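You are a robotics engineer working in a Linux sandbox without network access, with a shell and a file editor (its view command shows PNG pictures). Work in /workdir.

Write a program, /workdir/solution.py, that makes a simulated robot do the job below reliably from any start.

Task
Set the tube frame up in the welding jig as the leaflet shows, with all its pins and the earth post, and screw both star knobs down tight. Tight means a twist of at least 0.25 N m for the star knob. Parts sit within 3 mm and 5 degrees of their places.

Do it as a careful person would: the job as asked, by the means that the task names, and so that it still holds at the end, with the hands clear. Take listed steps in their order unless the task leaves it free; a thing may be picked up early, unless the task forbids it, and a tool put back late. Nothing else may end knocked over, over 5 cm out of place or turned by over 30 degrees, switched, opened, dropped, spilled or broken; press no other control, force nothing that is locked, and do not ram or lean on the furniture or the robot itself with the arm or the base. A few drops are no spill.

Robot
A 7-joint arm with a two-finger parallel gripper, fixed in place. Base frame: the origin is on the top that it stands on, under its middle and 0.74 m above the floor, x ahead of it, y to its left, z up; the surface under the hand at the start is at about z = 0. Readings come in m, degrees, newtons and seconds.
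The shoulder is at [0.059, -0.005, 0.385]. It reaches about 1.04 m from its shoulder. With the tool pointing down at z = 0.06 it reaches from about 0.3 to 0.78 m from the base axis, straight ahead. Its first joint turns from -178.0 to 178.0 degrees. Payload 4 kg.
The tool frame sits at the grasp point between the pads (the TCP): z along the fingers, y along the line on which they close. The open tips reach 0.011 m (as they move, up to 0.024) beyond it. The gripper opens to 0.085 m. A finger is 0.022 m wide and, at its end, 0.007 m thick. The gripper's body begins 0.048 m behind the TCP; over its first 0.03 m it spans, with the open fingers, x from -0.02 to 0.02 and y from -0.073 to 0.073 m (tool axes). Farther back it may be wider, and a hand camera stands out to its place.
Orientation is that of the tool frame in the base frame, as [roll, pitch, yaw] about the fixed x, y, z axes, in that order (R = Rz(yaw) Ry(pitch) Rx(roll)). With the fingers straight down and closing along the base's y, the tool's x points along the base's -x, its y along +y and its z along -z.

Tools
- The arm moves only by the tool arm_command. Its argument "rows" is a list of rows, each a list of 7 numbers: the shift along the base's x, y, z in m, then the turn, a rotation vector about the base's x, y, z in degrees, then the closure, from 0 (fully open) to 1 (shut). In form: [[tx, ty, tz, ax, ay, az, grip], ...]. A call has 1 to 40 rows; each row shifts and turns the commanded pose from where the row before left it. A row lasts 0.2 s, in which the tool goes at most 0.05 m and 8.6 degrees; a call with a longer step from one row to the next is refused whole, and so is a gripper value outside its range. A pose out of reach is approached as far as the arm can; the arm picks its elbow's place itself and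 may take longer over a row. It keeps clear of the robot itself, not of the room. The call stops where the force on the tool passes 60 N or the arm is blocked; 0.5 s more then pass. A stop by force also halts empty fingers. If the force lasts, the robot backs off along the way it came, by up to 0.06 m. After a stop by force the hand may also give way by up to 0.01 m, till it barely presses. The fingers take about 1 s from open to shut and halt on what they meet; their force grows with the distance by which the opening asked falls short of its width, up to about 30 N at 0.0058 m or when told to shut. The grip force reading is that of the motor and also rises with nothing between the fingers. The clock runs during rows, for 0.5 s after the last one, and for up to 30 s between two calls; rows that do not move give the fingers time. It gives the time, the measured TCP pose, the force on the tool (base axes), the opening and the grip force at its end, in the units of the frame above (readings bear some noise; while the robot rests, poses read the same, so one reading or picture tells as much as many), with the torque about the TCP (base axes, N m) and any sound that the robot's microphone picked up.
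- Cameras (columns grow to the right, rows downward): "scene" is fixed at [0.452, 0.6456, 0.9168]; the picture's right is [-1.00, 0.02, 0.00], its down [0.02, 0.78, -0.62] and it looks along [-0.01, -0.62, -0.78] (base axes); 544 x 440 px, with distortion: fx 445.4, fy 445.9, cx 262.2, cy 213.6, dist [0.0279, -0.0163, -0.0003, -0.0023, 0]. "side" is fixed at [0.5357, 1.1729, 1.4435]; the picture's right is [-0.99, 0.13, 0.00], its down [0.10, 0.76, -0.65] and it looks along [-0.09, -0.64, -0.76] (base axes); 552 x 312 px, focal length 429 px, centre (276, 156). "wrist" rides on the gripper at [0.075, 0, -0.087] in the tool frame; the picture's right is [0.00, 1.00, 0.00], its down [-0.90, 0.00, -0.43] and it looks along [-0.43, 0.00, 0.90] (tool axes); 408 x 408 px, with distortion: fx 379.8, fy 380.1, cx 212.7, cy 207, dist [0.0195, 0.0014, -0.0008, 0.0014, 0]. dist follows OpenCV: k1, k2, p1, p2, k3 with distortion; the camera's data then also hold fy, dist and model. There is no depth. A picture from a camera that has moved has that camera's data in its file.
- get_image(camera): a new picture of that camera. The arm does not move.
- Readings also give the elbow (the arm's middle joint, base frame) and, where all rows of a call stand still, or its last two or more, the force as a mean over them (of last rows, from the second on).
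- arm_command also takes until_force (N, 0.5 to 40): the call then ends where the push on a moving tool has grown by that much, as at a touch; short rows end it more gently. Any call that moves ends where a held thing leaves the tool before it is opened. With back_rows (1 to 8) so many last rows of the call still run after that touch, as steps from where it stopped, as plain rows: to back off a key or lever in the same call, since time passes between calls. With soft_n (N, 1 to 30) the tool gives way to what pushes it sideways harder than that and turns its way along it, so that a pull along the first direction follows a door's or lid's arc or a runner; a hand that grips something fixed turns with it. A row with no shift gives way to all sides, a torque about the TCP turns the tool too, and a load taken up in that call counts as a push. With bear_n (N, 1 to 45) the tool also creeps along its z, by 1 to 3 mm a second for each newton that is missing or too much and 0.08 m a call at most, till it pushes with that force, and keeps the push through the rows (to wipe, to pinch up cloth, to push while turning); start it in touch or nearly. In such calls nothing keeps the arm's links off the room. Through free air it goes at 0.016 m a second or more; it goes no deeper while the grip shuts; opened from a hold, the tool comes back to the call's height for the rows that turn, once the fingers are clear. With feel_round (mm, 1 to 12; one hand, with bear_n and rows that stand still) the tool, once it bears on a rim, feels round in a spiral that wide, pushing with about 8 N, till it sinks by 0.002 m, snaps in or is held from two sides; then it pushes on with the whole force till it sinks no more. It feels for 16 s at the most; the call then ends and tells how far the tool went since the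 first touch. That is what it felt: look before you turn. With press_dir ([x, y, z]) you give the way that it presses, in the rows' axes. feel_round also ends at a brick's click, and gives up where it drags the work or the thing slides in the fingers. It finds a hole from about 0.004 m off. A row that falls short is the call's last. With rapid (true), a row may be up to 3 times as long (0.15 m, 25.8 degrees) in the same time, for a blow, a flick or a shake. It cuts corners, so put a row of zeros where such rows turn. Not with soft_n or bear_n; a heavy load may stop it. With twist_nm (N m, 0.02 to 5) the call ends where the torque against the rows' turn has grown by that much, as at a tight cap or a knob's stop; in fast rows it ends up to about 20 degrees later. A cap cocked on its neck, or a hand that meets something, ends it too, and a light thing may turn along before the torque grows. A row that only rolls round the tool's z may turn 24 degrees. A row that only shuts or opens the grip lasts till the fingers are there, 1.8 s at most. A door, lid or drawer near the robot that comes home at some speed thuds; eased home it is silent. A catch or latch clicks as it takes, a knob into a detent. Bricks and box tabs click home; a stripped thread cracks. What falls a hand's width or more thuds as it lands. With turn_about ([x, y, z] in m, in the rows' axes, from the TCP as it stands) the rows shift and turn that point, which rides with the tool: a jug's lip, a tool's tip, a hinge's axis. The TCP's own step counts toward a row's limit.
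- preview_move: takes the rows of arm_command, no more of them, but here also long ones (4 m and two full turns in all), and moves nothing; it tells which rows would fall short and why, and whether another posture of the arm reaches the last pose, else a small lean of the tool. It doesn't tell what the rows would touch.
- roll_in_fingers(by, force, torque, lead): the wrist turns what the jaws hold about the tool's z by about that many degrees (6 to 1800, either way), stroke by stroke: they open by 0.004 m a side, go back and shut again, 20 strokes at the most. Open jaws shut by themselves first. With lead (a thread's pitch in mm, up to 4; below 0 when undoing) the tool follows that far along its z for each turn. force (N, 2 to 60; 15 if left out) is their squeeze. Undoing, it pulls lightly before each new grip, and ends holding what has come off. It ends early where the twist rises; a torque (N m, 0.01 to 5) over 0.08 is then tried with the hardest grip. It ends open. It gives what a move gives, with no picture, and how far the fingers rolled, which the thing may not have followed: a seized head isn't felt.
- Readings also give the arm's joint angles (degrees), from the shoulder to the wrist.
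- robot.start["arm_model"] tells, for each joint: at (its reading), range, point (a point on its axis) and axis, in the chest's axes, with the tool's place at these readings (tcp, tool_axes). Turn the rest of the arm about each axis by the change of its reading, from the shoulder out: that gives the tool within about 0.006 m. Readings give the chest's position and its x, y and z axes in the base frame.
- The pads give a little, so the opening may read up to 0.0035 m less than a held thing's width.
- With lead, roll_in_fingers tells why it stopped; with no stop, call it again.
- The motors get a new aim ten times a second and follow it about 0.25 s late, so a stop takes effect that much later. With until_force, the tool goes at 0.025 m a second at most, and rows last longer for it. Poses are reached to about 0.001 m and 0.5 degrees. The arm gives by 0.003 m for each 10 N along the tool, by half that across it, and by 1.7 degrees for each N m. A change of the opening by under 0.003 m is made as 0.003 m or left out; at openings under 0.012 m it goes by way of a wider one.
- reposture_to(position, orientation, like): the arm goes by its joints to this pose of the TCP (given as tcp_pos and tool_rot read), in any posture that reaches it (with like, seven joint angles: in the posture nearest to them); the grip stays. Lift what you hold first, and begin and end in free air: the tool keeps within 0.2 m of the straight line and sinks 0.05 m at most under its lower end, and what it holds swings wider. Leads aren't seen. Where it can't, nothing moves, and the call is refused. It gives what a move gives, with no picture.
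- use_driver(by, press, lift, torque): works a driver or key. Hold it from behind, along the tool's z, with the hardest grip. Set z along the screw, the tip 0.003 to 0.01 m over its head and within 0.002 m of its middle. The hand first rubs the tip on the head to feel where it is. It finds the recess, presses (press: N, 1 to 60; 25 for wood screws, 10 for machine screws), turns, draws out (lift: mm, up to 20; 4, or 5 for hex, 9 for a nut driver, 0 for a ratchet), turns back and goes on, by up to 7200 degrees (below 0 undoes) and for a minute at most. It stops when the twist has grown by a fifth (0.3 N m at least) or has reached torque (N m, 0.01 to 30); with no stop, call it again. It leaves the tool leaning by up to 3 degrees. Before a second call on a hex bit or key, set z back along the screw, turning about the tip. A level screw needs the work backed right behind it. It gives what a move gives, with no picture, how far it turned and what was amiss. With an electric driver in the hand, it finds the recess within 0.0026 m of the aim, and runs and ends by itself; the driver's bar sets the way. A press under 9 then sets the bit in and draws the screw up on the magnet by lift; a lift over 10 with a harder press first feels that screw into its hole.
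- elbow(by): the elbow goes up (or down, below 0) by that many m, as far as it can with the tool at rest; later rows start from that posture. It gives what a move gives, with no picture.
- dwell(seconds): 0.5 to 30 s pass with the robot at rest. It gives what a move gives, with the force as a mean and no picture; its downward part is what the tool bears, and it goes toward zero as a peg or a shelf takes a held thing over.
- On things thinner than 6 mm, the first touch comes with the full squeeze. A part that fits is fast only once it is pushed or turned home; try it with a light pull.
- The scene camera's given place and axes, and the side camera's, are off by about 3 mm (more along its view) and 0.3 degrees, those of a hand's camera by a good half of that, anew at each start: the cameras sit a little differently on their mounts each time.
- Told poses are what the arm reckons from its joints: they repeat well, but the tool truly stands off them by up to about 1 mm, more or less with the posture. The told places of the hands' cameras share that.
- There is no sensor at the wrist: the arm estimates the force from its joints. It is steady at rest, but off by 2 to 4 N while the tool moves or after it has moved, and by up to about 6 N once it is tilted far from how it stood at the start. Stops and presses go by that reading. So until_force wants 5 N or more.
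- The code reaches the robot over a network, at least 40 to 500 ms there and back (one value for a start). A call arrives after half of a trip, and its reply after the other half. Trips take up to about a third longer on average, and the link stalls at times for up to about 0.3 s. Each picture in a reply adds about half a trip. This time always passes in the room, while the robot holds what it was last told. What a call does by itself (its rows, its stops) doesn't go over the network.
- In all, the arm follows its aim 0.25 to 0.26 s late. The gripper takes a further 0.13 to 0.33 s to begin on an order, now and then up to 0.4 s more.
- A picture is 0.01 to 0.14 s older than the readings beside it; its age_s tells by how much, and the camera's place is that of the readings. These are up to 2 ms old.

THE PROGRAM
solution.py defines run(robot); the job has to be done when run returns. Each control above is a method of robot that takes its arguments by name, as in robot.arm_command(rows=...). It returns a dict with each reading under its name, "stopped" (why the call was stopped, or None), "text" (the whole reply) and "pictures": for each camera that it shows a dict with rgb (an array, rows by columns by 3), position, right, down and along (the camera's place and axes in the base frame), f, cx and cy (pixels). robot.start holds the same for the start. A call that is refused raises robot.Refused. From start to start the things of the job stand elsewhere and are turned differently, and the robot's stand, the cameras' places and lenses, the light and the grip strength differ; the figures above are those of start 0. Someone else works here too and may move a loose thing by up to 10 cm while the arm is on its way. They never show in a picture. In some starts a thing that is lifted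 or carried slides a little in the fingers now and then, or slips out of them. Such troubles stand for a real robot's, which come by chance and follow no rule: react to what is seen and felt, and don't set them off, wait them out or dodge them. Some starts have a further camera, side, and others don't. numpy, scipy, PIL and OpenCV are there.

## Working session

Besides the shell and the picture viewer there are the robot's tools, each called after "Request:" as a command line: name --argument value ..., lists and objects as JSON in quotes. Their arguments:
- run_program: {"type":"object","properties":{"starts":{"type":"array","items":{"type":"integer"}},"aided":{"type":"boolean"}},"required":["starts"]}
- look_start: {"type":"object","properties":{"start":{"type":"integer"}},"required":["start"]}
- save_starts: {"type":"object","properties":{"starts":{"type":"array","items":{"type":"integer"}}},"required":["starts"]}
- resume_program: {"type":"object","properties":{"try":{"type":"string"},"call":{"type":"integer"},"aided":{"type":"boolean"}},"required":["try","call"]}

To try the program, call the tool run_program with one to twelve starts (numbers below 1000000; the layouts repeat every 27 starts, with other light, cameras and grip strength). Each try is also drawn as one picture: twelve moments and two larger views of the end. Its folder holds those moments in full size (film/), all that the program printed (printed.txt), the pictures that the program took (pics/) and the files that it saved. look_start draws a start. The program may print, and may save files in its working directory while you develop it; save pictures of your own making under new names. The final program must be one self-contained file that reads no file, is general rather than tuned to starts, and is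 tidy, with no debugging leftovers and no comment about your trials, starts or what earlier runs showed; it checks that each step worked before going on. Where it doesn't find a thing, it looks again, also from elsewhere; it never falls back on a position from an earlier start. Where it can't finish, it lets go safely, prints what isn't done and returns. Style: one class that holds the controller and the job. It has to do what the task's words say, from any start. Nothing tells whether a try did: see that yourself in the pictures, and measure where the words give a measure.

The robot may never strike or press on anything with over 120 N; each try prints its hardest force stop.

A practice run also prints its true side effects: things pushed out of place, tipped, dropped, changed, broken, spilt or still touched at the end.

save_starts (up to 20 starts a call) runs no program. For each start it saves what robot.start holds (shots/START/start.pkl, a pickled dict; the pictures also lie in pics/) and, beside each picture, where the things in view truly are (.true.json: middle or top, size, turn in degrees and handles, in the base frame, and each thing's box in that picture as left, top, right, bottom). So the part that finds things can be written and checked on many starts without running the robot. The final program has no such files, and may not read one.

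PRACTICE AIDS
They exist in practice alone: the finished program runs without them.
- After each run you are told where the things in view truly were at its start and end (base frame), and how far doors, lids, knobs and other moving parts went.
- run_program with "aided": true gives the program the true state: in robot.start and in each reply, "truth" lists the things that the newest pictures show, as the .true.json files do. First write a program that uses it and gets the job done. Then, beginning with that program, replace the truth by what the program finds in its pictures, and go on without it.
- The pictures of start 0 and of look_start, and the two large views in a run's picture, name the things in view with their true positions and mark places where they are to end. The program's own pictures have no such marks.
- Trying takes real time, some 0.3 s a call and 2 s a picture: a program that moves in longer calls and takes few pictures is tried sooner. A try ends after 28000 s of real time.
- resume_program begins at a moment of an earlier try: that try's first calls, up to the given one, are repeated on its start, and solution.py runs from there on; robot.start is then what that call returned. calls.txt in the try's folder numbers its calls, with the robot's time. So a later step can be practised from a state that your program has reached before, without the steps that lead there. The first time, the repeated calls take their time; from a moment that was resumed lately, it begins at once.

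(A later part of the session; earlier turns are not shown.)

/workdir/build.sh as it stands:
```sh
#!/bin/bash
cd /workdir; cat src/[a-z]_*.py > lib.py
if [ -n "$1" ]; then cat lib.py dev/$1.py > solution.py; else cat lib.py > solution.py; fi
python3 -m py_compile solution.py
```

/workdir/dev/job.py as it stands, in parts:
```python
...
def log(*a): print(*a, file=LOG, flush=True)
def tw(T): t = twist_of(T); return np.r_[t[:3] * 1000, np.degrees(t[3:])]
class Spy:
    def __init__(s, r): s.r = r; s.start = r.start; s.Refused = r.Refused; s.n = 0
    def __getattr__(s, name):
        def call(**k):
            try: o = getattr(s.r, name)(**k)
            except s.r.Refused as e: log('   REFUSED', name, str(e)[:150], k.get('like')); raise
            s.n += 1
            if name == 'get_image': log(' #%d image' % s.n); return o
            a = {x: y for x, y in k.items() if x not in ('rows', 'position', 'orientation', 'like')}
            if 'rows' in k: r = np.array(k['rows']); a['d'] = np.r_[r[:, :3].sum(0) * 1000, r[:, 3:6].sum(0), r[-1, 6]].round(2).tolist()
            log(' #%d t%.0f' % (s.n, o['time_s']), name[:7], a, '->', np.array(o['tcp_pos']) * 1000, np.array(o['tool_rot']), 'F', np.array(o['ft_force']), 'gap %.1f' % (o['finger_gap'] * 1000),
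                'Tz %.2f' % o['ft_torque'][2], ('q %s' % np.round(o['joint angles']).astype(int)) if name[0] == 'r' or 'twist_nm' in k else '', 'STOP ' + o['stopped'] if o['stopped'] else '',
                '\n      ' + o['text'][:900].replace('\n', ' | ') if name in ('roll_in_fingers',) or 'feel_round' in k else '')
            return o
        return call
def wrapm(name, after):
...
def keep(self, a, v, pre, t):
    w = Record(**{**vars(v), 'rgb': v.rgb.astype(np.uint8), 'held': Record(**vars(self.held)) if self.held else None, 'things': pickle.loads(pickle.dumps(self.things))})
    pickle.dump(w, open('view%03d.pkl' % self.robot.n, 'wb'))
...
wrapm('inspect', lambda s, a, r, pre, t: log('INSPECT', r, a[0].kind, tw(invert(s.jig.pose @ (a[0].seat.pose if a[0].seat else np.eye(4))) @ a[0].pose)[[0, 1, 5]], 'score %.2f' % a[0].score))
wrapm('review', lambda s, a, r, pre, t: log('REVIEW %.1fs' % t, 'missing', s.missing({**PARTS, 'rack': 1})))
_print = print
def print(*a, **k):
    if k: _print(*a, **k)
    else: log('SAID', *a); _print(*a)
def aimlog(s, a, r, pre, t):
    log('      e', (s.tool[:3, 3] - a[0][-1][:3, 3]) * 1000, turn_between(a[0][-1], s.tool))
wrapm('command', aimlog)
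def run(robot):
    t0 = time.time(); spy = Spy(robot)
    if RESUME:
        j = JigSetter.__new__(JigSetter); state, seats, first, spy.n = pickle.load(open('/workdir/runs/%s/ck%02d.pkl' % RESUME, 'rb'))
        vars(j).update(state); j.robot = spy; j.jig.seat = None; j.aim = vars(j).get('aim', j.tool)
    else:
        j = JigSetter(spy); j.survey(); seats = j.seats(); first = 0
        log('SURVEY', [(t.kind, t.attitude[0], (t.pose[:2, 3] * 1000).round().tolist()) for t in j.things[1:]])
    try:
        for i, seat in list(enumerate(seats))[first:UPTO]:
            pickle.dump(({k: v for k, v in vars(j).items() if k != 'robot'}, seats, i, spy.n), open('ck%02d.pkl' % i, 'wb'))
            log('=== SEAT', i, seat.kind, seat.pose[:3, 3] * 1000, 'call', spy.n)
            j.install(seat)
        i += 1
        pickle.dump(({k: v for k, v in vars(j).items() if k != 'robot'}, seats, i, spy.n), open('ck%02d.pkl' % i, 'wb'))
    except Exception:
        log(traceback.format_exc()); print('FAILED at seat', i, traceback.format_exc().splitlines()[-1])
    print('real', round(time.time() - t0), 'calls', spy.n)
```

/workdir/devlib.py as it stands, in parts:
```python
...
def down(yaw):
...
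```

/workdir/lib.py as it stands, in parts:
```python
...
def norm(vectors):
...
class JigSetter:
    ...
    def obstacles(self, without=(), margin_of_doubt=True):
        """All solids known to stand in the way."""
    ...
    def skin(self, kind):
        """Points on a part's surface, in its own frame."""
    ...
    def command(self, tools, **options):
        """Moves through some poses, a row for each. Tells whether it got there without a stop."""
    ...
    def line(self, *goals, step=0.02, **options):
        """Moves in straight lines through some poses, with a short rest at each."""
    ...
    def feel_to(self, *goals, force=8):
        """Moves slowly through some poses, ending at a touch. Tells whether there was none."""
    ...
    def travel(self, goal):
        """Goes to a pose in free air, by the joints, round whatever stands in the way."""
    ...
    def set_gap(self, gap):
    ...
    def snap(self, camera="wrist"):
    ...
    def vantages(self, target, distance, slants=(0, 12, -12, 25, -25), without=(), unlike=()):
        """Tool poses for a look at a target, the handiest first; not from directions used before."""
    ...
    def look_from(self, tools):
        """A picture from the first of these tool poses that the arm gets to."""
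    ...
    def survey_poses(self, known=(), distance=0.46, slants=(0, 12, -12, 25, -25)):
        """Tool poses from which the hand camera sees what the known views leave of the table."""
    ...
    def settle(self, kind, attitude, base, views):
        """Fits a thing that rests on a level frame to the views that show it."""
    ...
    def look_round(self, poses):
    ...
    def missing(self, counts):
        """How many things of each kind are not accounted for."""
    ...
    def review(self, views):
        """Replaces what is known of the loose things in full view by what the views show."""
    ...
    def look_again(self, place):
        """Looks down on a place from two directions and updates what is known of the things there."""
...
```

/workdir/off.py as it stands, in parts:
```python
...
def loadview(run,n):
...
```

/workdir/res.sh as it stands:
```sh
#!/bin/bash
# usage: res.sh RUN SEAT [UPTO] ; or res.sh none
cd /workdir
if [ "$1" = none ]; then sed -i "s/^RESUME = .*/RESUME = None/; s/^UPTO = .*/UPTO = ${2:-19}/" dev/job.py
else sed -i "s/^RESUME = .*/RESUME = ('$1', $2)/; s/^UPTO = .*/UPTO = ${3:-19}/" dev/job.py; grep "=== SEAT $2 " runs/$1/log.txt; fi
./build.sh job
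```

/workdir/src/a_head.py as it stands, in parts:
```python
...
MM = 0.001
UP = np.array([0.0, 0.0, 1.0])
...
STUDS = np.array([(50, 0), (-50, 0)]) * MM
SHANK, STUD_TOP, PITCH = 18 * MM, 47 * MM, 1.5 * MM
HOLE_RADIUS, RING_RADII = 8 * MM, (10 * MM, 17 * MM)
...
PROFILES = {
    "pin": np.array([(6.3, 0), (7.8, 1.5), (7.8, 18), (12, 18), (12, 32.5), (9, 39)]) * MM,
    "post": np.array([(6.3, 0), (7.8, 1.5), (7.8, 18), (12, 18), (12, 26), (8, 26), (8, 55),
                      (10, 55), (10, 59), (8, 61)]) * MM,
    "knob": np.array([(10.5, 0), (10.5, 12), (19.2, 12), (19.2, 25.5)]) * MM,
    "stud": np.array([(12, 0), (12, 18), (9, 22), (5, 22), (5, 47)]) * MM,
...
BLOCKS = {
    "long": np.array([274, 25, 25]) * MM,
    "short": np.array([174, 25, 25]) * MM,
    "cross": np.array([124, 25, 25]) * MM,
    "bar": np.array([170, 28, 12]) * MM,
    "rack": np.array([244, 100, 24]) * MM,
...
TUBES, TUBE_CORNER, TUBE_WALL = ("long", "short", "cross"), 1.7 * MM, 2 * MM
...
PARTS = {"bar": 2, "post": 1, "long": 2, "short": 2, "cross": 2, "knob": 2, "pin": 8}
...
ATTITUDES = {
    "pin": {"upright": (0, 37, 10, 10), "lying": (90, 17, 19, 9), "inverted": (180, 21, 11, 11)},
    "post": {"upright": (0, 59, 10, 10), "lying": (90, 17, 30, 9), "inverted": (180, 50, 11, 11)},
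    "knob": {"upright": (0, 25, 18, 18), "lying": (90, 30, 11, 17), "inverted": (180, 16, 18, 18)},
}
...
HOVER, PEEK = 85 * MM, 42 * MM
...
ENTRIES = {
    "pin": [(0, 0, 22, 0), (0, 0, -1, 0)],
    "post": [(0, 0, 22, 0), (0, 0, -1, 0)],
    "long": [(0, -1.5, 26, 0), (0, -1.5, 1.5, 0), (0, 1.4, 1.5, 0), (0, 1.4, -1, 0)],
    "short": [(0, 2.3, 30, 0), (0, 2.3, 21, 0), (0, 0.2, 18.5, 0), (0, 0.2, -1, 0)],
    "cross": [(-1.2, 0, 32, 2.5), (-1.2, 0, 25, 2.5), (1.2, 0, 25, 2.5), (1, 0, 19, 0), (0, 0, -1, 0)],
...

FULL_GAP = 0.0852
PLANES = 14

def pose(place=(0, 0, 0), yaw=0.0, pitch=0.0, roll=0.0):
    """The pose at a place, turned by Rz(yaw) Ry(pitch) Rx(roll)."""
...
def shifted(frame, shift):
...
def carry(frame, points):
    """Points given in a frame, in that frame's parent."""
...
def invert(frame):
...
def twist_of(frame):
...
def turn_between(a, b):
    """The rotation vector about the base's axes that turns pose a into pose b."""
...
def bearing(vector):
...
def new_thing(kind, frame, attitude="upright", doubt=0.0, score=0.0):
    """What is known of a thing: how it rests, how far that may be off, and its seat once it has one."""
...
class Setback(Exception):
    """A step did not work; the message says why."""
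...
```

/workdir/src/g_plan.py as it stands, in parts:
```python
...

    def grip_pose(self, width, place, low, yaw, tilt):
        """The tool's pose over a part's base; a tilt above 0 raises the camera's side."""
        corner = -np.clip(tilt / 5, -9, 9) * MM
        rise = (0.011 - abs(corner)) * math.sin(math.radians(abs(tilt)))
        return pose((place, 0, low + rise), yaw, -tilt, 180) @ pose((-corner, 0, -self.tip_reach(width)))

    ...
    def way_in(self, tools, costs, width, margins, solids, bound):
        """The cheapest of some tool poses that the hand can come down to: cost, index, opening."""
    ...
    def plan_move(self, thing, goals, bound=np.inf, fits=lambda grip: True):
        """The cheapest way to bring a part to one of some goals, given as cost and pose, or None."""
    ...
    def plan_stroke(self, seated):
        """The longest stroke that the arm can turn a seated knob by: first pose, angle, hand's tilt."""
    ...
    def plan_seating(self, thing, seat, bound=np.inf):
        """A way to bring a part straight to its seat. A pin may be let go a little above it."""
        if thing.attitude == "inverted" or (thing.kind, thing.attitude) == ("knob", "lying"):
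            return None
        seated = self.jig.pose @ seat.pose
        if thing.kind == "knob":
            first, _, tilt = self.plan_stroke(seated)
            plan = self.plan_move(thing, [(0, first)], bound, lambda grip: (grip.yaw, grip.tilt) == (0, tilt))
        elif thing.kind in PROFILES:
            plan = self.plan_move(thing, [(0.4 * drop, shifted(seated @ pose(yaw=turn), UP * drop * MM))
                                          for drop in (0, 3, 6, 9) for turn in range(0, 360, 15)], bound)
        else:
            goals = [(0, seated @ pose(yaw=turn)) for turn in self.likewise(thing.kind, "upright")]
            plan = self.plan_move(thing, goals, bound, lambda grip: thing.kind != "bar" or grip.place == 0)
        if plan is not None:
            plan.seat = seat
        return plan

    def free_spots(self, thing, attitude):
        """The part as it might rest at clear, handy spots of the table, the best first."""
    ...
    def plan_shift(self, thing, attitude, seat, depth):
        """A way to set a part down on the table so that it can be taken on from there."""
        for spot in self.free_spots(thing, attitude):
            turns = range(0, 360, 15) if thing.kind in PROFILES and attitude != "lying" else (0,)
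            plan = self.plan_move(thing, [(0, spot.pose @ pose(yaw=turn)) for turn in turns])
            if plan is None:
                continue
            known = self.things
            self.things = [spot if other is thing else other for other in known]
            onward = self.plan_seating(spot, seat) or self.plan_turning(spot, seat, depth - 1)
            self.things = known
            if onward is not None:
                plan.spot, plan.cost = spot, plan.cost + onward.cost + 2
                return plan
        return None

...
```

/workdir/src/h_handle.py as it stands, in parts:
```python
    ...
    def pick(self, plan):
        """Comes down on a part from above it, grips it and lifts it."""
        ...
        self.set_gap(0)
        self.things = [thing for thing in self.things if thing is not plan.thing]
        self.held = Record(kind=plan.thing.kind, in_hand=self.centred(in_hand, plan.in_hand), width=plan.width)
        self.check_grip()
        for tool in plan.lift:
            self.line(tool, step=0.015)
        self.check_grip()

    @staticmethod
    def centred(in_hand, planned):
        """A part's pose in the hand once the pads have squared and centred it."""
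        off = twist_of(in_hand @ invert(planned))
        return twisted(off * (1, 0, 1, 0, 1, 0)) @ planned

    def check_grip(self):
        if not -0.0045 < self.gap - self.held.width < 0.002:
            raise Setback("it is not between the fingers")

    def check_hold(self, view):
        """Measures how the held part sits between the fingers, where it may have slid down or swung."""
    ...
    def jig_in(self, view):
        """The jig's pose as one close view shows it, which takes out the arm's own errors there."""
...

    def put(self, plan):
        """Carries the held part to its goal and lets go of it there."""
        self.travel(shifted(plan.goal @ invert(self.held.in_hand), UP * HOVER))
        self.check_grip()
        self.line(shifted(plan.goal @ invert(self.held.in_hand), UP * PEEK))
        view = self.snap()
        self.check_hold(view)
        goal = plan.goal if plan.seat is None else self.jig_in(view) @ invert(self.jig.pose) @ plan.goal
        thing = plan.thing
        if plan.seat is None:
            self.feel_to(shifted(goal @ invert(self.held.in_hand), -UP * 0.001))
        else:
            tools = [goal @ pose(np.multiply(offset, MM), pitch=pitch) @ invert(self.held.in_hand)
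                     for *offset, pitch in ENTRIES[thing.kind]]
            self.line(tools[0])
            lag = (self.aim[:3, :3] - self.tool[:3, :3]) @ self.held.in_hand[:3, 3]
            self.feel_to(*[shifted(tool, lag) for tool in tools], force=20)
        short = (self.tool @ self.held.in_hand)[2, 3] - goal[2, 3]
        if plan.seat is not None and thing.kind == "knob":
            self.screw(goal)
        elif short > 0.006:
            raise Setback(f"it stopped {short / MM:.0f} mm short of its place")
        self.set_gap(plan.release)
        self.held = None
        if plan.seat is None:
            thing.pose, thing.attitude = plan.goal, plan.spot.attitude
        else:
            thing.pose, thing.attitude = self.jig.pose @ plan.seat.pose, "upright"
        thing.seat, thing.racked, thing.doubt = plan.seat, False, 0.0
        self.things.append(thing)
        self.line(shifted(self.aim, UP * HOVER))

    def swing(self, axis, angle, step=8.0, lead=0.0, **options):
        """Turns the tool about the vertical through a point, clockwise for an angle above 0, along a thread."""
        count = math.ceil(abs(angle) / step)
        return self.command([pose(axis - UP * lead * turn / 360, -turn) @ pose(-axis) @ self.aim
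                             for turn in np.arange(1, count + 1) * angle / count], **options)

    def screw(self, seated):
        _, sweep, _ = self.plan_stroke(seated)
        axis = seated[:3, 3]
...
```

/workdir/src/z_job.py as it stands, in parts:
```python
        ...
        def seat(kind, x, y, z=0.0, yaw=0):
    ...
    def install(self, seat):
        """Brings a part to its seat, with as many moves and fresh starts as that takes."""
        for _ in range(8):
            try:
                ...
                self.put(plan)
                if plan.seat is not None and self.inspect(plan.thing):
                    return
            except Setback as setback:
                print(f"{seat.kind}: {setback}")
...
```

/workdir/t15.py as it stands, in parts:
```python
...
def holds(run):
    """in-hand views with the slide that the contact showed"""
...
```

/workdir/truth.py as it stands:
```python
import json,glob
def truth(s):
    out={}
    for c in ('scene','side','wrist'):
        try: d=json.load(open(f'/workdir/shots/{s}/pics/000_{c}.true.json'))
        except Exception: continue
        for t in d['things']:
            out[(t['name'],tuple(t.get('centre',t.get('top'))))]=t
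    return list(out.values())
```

```bash
cd /workdir; python3 - <<'E'
p='src/h_handle.py'; s=open(p).read()
old=s[s.index("    def put(self"):]
new='''    def put(self, plan):
        """Carries the held part to its goal and lets go of it there."""
        for _ in range(2):
            self.travel(shifted(plan.goal @ invert(self.held.in_hand), UP * HOVER))
            self.check_grip()
            self.line(shifted(plan.goal @ invert(self.held.in_hand), UP * PEEK))
            self.check_grip()
            view = self.snap()
            self.check_hold(view)
            if plan.seat is None:
                self.feel_to(shifted(plan.goal @ invert(self.held.in_hand), -UP * 0.002))
                break
            goal = self.jig_in(view) @ invert(self.jig.pose) @ plan.goal
            if self.enter(plan, goal):
                break
            self.rise()
        else:
            raise Setback("it does not go into its place")
        thing, self.held = plan.thing, None
        thing.pose = plan.goal if plan.seat is None else self.jig.pose @ plan.seat.pose
        thing.seat, thing.attitude, thing.racked, thing.doubt = plan.seat, plan.attitude, False, 0.0
        self.things.append(thing)
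        if plan.seat is not None and thing.kind == "knob":
            thing.tight = self.screw(plan, goal)
        self.set_gap(plan.release)
        self.rise()

    def rise(self):
        self.line(shifted(self.aim, UP * HOVER))

    def enter(self, plan, goal):
        """Feels the held part into its seat. Tells whether it went in."""
        held, seated = self.held, self.jig.pose @ plan.seat.pose

        def height():
            return carry(self.tool @ held.in_hand, self.skin(held.kind))[self.skin(held.kind)[:, 2] == 0, 2].max() - seated[2, 3]

        tools = [goal @ pose(np.multiply(offset, MM), pitch=pitch) @ invert(held.in_hand)
                 for *offset, pitch in ENTRIES[held.kind]]
        self.line(tools[0])
        lag = (self.aim[:3, :3] - self.tool[:3, :3]) @ held.in_hand[:3, 3]
        self.feel_to(*[shifted(tool, lag) for tool in tools], force=20)
        self.check_grip()
        if held.kind == "knob":
            return self.catch_thread(goal[:3, 3], plan.sweep)
        if held.kind not in TUBES and height() > goal[2, 3] - seated[2, 3] + 0.006:
            self.command([self.aim] * 2, bear_n=15, feel_round=4, press_dir=(-UP).tolist())
            self.check_grip()
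        if held.kind in BLOCKS:
            self.check_hold(self.snap())
        return height() < 0.012

    def swing(self, axis, angle, step=8.0, lead=0.0, **options):
        """Turns the tool clockwise about the vertical through a point, going down by a lead each turn."""
        count = math.ceil(abs(angle) / step)
        return self.command([pose(axis - UP * lead * turn / 360, -turn) @ pose(-axis) @ self.aim
                             for turn in np.arange(1, count + 1) * angle / count], **options)

    def catch_thread(self, axis, sweep):
        """Turns a knob on its stud's end under a light push, then pulls to feel whether it holds."""
        self.swing(axis, sweep, lead=PITCH, twist_nm=0.6)
        rest = shifted(self.aim, UP * (self.tool[2, 3] - self.aim[2, 3]))
        self.line(shifted(rest, UP * 0.003))
        caught = self.tool[2, 3] < rest[2, 3] + 0.0015
        self.line(rest)
        return caught

    def screw(self, plan, goal):
        """Screws a knob down stroke by stroke. Tells whether it ended down on its bar and tight.

        The twist is read from how far the wrist lags behind its aim.
        """
        axis, start = goal[:3, 3], goal @ invert(plan.in_hand)

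        def resists():
            self.swing(axis, 5, step=1)
            return turn_between(self.aim, self.tool)[2] > TIGHTENING * WRIST_GIVE

        turned = 0
        while turned < 2 * 360 * THREAD / PITCH:
            stroke = (bearing(start[:, 0]) - bearing(self.aim[:, 0]) + 30) % 360 - 30
            turned += max(stroke, 20)
            self.set_gap(plan.width + 0.01)
            self.swing(axis, -stroke)
            self.line(shifted(start, UP * max(0, THREAD - PITCH * turned / 360)))
            self.set_gap(0)
            self.swing(axis, plan.sweep - 5, lead=PITCH, twist_nm=0.5)
            if resists() and resists():
                return turned + plan.sweep > 0.8 * 360 * THREAD / PITCH
        return False

    def inspect(self, thing):
        """Looks whether a part lies in its seat. If not, it counts as loose again."""
        if thing.kind == "knob":
            return True
        seat, thing.seat = thing.seat, None
        views = [self.snap()]
        if thing.kind == "long":
            views = self.look_round([self.vantages(thing.pose[:3, 3], 0.36, without=self.things)]) or views
        jig = self.jig_in(views[0])
        seen = self.settle(thing.kind, "upright", jig @ seat.pose, views)
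        off = twist_of(invert(jig @ seat.pose) @ seen.pose)
        thing.pose, thing.score = self.jig.pose @ invert(jig) @ seen.pose, seen.score
        thing.seat = seat
        return True

    def park(self):
        """Sets the held part down on a clear spot of the table."""
        held = self.held
        thing = new_thing(held.kind, self.tool @ held.in_hand)
        for attitude in ATTITUDES.get(held.kind, ["upright"]):
            goals = [(rank / 4, spot.pose @ pose(yaw=turn)) for rank, spot in enumerate(self.free_spots(thing, attitude))
                     for turn in self.spins(held.kind, attitude)]
            place = self.way_in([goal @ invert(held.in_hand) for _, goal in goals], [cost for cost, _ in goals],
                                held.width, (4, 2.5), self.obstacles(), np.inf)
            if place is not None:
                return self.put(Record(thing=thing, goal=goals[place[1]][1], release=place[2], seat=None,
                                       attitude=attitude))
        raise Setback("found no place to set it down")

    def recover(self):
        """Frees the hand after a setback and looks at what has become of the things round it."""
        if self.held:
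            self.set_gap(0)
        if self.held and self.gap > 0.005:
            if self.tool[2, 3] < self.level + 0.11:
                self.rise()
            self.park()
        else:
            self.held = None
            self.set_gap(max(self.gap + 0.006 * (self.closure == 1), 0.03))
            if self.tool[2, 3] < self.level + 0.13:
                self.rise()
        self.set_gap(FULL_GAP)
        self.look_again(self.tool[:3, 3])
        if self.missing(PARTS):
            self.review(self.look_round(self.survey_poses()))
'''
s=s.replace(old,new)
s=s.replace('''        self.things = [thing for thing in self.things if thing is not plan.thing]
        self.held = Record(kind=plan.thing.kind, in_hand=self.centred(in_hand, plan.in_hand), width=plan.width)
        self.check_grip()
''','''        if not self.spans(plan.width):
            raise Setback("the fingers did not get hold of it")
        self.things = [thing for thing in self.things if thing is not plan.thing]
        self.held = Record(kind=plan.thing.kind, in_hand=self.centred(in_hand, plan.in_hand), width=plan.width)
''')
s=s.replace('''    def check_grip(self):
        if not -0.0045 < self.gap - self.held.width < 0.002:
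            raise Setback("it is not between the fingers")''','''    def spans(self, width):
        return -0.0045 < self.gap - width < 0.002

    def check_grip(self):
        if not self.spans(self.held.width):
            raise Setback("it has slipped")''')
open(p,'w').write(s)

p='src/g_plan.py'; s=open(p).read()
s=s.replace("            first, _, tilt = self.plan_stroke(seated)\n","            first, sweep, tilt = self.plan_stroke(seated)\n")
s=s.replace("        seated = self.jig.pose @ seat.pose\n        if thing.kind == \"knob\":","        seated, sweep = self.jig.pose @ seat.pose, None\n        if thing.kind == \"knob\":")
s=s.replace("            plan.seat = seat\n","            plan.seat, plan.attitude, plan.sweep = seat, \"upright\", sweep\n")
s=s.replace('''            turns = range(0, 360, 15) if thing.kind in PROFILES and attitude != "lying" else (0,)
            plan = self.plan_move(thing, [(0, spot.pose @ pose(yaw=turn)) for turn in turns])''','''            plan = self.plan_move(thing, [(0, spot.pose @ pose(yaw=turn)) for turn in self.spins(thing.kind, attitude)])''')
s=s.replace("plan.spot, plan.cost = spot, plan.cost + onward.cost + 2","plan.attitude, plan.cost = attitude, plan.cost + onward.cost + 2")
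s=s.replace('''    def grip_pose(self''','''    @staticmethod
    def spins(kind, attitude):
        """The turns about its own axis with which a part may be set down."""
        return range(0, 360, 15) if kind in PROFILES and attitude != "lying" else [0]

    def grip_pose(self''')
open(p,'w').write(s)
p='src/a_head.py'; s=open(p).read()
s=s.replace("SHANK, STUD_TOP, PITCH = 18 * MM, 47 * MM, 1.5 * MM","SHANK, THREAD, PITCH = 18 * MM, 9 * MM, 1.5 * MM")
s=s.replace("FULL_GAP = 0.0852\n","# The twist in N m that a knob has to withstand, and the degrees that the wrist gives for each N m.\nTIGHTENING, WRIST_GIVE = 0.4, 1.7\nFULL_GAP = 0.0852\n")
open(p,'w').write(s)
p='src/z_job.py'; s=open(p).read()
s=s.replace("for _ in range(8):","for _ in range(10):")
open(p,'w').write(s)

p='dev/job.py'; s=open(p).read()
s=s.replace("            if name == 'get_image': log(' #%d image' % s.n); return o\n","""            if name == 'get_image': log(' #%d image' % s.n); s.truth = o.get('truth'); return o
""")
s=s.replace("'STOP ' + o['stopped'] if o['stopped'] else '',","'STOP ' + o['stopped'] if o['stopped'] else '', {x: o[x] for x in o if x not in KEYS} or '',")
s=s.replace("class Spy:","KEYS = ['stopped', 'text', 'time_s', 'tcp_pos', 'tool_rot', 'ft_force', 'ft_torque', 'finger_gap', 'gripper_force', 'joint angles', 'elbow', 'chest position', 'chest axes', 'pictures', 'arm_model', 'truth', 'mean force']\nclass Spy:")
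s=s.replace("'things': pickle.loads(pickle.dumps(self.things))})","'things': pickle.loads(pickle.dumps(self.things)), 'truth': self.robot.truth})")
s=s.replace("(t.pose[:2, 3] * 1000).round().tolist())","(t.pose[:2, 3] * 1000).round().tolist(), round(float(t.score), 2))")
s=s.replace("wrapm('review'","wrapm('screw', lambda s, a, r, pre, t: log('SCREW', r))\nwrapm('enter', lambda s, a, r, pre, t: log('ENTER', r))\nwrapm('review'")
s=s.replace("    else: log('SAID', *a); _print(*a)","    else:\n        log('SAID', *a)\n        if a[0] in ('real', 'FAILED at seat'): _print(*a)")
open(p,'w').write(s)
E
grep -n STUD_TOP src/*.py; ./res.sh 018_start2 7 8
```

```text
=== SEAT 7 pin [-150.    0.  -18.] call 159
```

Request:
resume_program --try "018_start2" --call 159

```text
start 2: the program ran to its end; ended at 470 s after 36 calls; force stops 0; side effects: none; picture: runs/021_start2/film.png
truly, at the start (base frame, m): short mitred tube middle [0.328, -0.218, 0.013], turned 2.0 degrees; long mitred tube middle [0.388, -0.082, 0.013], turned -11.0 degrees; cross tube middle [0.56, -0.256, 0.013], turned -73.0 degrees; clamp bar middle [0.408, 0.397, 0.006], turned 33.0 degrees; short mitred tube middle [0.165, -0.253, 0.013], turned 58.0 degrees; long mitred tube middle [0.376, -0.161, 0.013], turned -2.0 degrees; cross tube middle [0.413, -0.334, 0.013], turned -55.0 degrees; clamp bar middle [0.147, 0.416, 0.006], turned 171.0 degrees; stop pin middle [0.575, 0.503, 0.02], turned -92.0 degrees; stop pin middle [0.18, 0.229, 0.02], turned -115.0 degrees; stop pin middle [0.466, 0.639, 0.02], turned -153.0 degrees; stop pin middle [0.337, 0.654, 0.02], turned -65.0 degrees; stop pin middle [0.189, 0.349, 0.02], turned 108.0 degrees; stop pin middle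 [0.267, 0.339, 0.02], turned 42.0 degrees; stop pin middle [0.271, 0.388, 0.02], turned 114.0 degrees; stop pin middle [0.54, 0.553, 0.02], turned -96.0 degrees
truly, at the end (base frame, m): short mitred tube middle [0.328, -0.218, 0.013], turned 2.0 degrees; long mitred tube middle [0.388, -0.082, 0.013], turned -11.0 degrees; cross tube middle [0.56, -0.256, 0.013], turned -73.0 degrees; clamp bar middle [0.408, 0.397, 0.006], turned 33.0 degrees; short mitred tube middle [0.165, -0.253, 0.013], turned 58.0 degrees; long mitred tube middle [0.376, -0.161, 0.013], turned -2.0 degrees; cross tube middle [0.413, -0.334, 0.013], turned -55.0 degrees; clamp bar middle [0.147, 0.416, 0.006], turned 171.0 degrees; stop pin middle [0.319, 0.303, 0.053], turned -64.0 degrees; stop pin middle [0.32, 0.0, 0.042], turned 62.0 degrees; stop pin middle [0.32, 0.05, 0.042], turned -124.0 degrees; stop pin middle [0.42, 0.25, 0.042], turned -94.0 degrees; stop pin middle [0.22, 0.05, 0.042], turned 33.0 degrees; stop pin middle [0.32, 0.25, 0.042], turned -3.0 degrees; stop pin middle [0.22, 0.25, 0.042], turned 129.0 degrees; stop pin middle [0.42, 0.05, 0.042], turned -126.0 degrees
real 138 calls 195
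```

```bash
cd /workdir; python3 brief.py 021_start2 7 7 400
```

```text
=== SEAT 7 pin [-150. 0. -18.] call 159
PLAN 45.8s (pin, inverted, ([506.71, 433.82, 39.83]), spot, cost 13.8, tilt, 59, -31, open 42, hand, ([16.96, 0. , 8.81]), 1)
RELOC 0.2s True pin inverted [506.1 433.51 39.83] yaw 180.0 score 1.40
HOLD [-0.06 0.09 -0.08 0. -1.01 0. ] like 0.47
PLAN 2.7s (pin, lying, ([320.12, 436.76, 12.83]), seat, cost 3.8, tilt, 24, -66, open 42, hand, ([27.93, -0. , 30.79]), 1)
RELOC 0.3s True pin lying [319.98 434.9 12.83] yaw -119.5 score 1.30
HOLD [ 2.82 -0.01 0.99 0. -2.54 -0. ] like 0.37
JIG [ 0.42 0.03 -0.15 0. 0.02 0.02]
 #191 t460 {uf: 20, } F [-1.3 1.2 -3.4] gap 23.5 Tz 0.07 STOP row 8: tool changed by as much as was aske e [ 0. 5.14 11.65] [-0.43 -0.15 0. ]
 #192 t466 {bear_n: 15, feel_round: 4, press_dir: [-0.0, -0.0, -1.0], } F [-0.7 1.6 -1. ] gap 23.5 Tz
 time_s: 466.1 | tcp_pos: [0.3135, 0.3247, 0.0723] | tool_rot: [178.8, 65.4, 104.0] | ft_force: [-0.7, 1.6, -1.0] | mean force: [-3.12, 3.02, 4.56] | ft_torque: [-0.23, -0.06, -0.1] | finger_gap: 0.0235 | gripper_force: 29.8 | joint angles: [73.0, 82.6, -0.3, 56.6, 29.8, 100.9, 20.0] | elbow: [0.1869, 0.397, 0.4389] | joints allow a turn about the tools z of: [250.0, -170.0] | the tool went since 
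ENTER True
JIG [ 0.52 0.09 -0.25 0.01 0.06 0.02]
INSPECT True pin [ 2.43 -0.38 -0. ] score 0.14
SAID real 138 calls 195
```

```bash
cd /workdir; grep -A4 "feel_round" runs/021_start2/log.txt | cut -c1-1200; cat > t20.py <<'E'
from off import *
ims=[]
for n in (189,195):
    v=loadview('021_start2',n); ims.append(cv2.resize(v.rgb[...,::-1].astype(np.uint8),None,fx=1.6,fy=1.6))
cv2.imwrite('v/a.png',np.hstack(ims))
E
python3 t20.py
```

```text
 #192 t466 arm_com {'bear_n': 15, 'feel_round': 4, 'press_dir': [-0.0, -0.0, -1.0], 'd': [0.0, 0.0, 0.0, 0.0, 0.0, 0.0, 1.0]} -> [313.5 324.7  72.3] [178.8  65.4 104. ] F [-0.7  1.6 -1. ] gap 23.5 Tz -0.10  STOP stopped in row 2: it sank and bears again, or is held from two sides; the commanded pose is now the measured one {"joints allow a turn about the tool's z of": [250.0, -170.0], 'the tool went since the first touch': [-0.0023, 0.0033, -0.0058], 'stopped in row 2': 'it sank and bears again, or is held from two sides; the commanded pose is now the measured one'} 
      time_s: 466.1 | tcp_pos: [0.3135, 0.3247, 0.0723] | tool_rot: [178.8, 65.4, 104.0] | ft_force: [-0.7, 1.6, -1.0] | mean force: [-3.12, 3.02, 4.56] | ft_torque: [-0.23, -0.06, -0.1] | finger_gap: 0.0235 | gripper_force: 29.8 | joint angles: [73.0, 82.6, -0.3, 56.6, 29.8, 100.9, 20.0] | elbow: [0.1869, 0.397, 0.4389] | joints allow a turn about the tool's z of: [250.0, -170.0] | the tool went since the first touch: [-0.0023, 0.0033, -0.0058] | chest position: [-0.0002, 0.0001, 0.3848] | chest axes: [[1.0, 0.0, 0.0], [0.0, 1.0, 0.0], [0.0, 0.0, 1.0]] | stopped in row 2: it sank and bears again, or is held from two sides; the commanded pose is now the measured one
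      e [-2.5  3.5 -6. ] [-1.53 -0.88  0.09]
ENTER True
 #193 t467 arm_com {'d': [0.0, 0.0, 0.0, 0.0, 0.0, 0.0, 0.62]} -> [313.6 324.7  72.2] [178.9  65.4 104. ] F [-0.7  1.4 -1.7] gap 32.1 Tz -0.03   {"joints allow a turn about the tool's z of": [250.0, -170.0]} 
```

View /workdir/v/a.png

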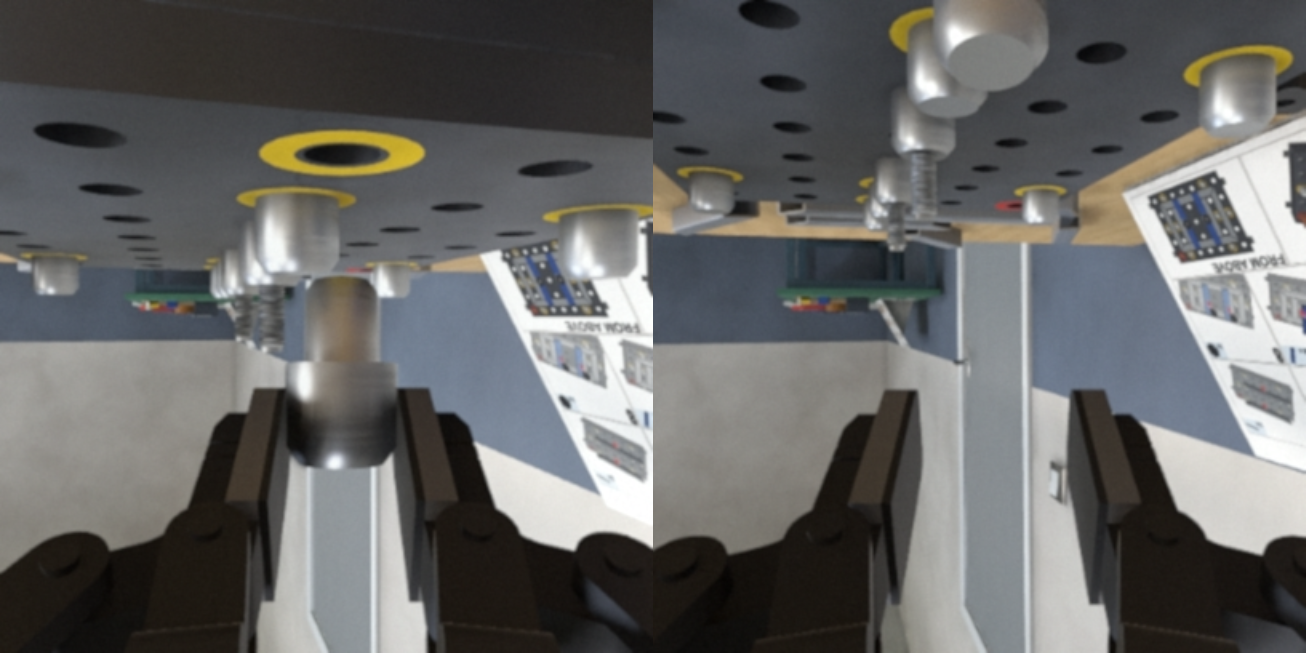

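```bash
cd /workdir; python3 - <<'E'
p='src/g_plan.py'; s=open(p).read()
s=s.replace('''        if thing.attitude == "inverted" or (thing.kind, thing.attitude) == ("knob", "lying"):
''','''        if thing.attitude != "upright":
''')
open(p,'w').write(s)
p='src/h_handle.py'; s=open(p).read()
old=s[s.index("    def inspect(self"):s.index("    def park(self")]
new='''    def lies_in_seat(self, thing, views):
        """Whether some close views show a part in its seat."""
        seated = self.jig_in(views[0]) @ thing.seat.pose
        known, self.things = self.things, [other for other in self.things if other is not thing]
        seen = self.settle(thing.kind, "upright", seated, views)
        self.things = known
        off = twist_of(invert(seated) @ seen.pose)
        print("seen", thing.kind, (off[:2] / MM).round(1), round(math.degrees(off[5]), 1), round(seen.score, 2))
        return seen.score > 0.36 and norm(off[:2]) < (0.0025 if thing.kind in BLOCKS else 0.0012) and (
            thing.kind in PROFILES or abs(off[5]) < math.radians(3))

    def inspect(self, thing):
        """Looks whether a part that was just let go lies in its seat, twice if the first look leaves a doubt."""
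        if thing.kind == "knob" or thing.kind != "long" and self.lies_in_seat(thing, [self.snap()]):
            return True
        distance = 0.36 if thing.kind in BLOCKS else 0.26
        return self.lies_in_seat(thing, [self.look_from(self.vantages(thing.pose[:3, 3], distance, (12, 25, -12, 0, -25), [thing]))])

'''
s=s.replace(old,new); open(p,'w').write(s)
p='src/z_job.py'; s=open(p).read()
s=s.replace('''                if plan.seat is not None and self.inspect(plan.thing):
                    return
''','''                if plan.seat is not None:
                    if not self.inspect(plan.thing):
                        print("NOT SEATED")
                    return
''')
open(p,'w').write(s)
p='dev/job.py'; s=open(p).read()
import re
s=re.sub(r"wrapm\('inspect'.*\n","",s)
s=s.replace("if x not in KEYS}","if x not in KEYS and not x.startswith(('joints allow', 'stopped in'))}")
s=s.replace("""'\\n      ' + o['text'][:900].replace('\\n', ' | ') if name in ('roll_in_fingers',) or 'feel_round' in k else '')""",")")
open(p,'w').write(s)
E
./res.sh none 19
```

```text
(no output)
```

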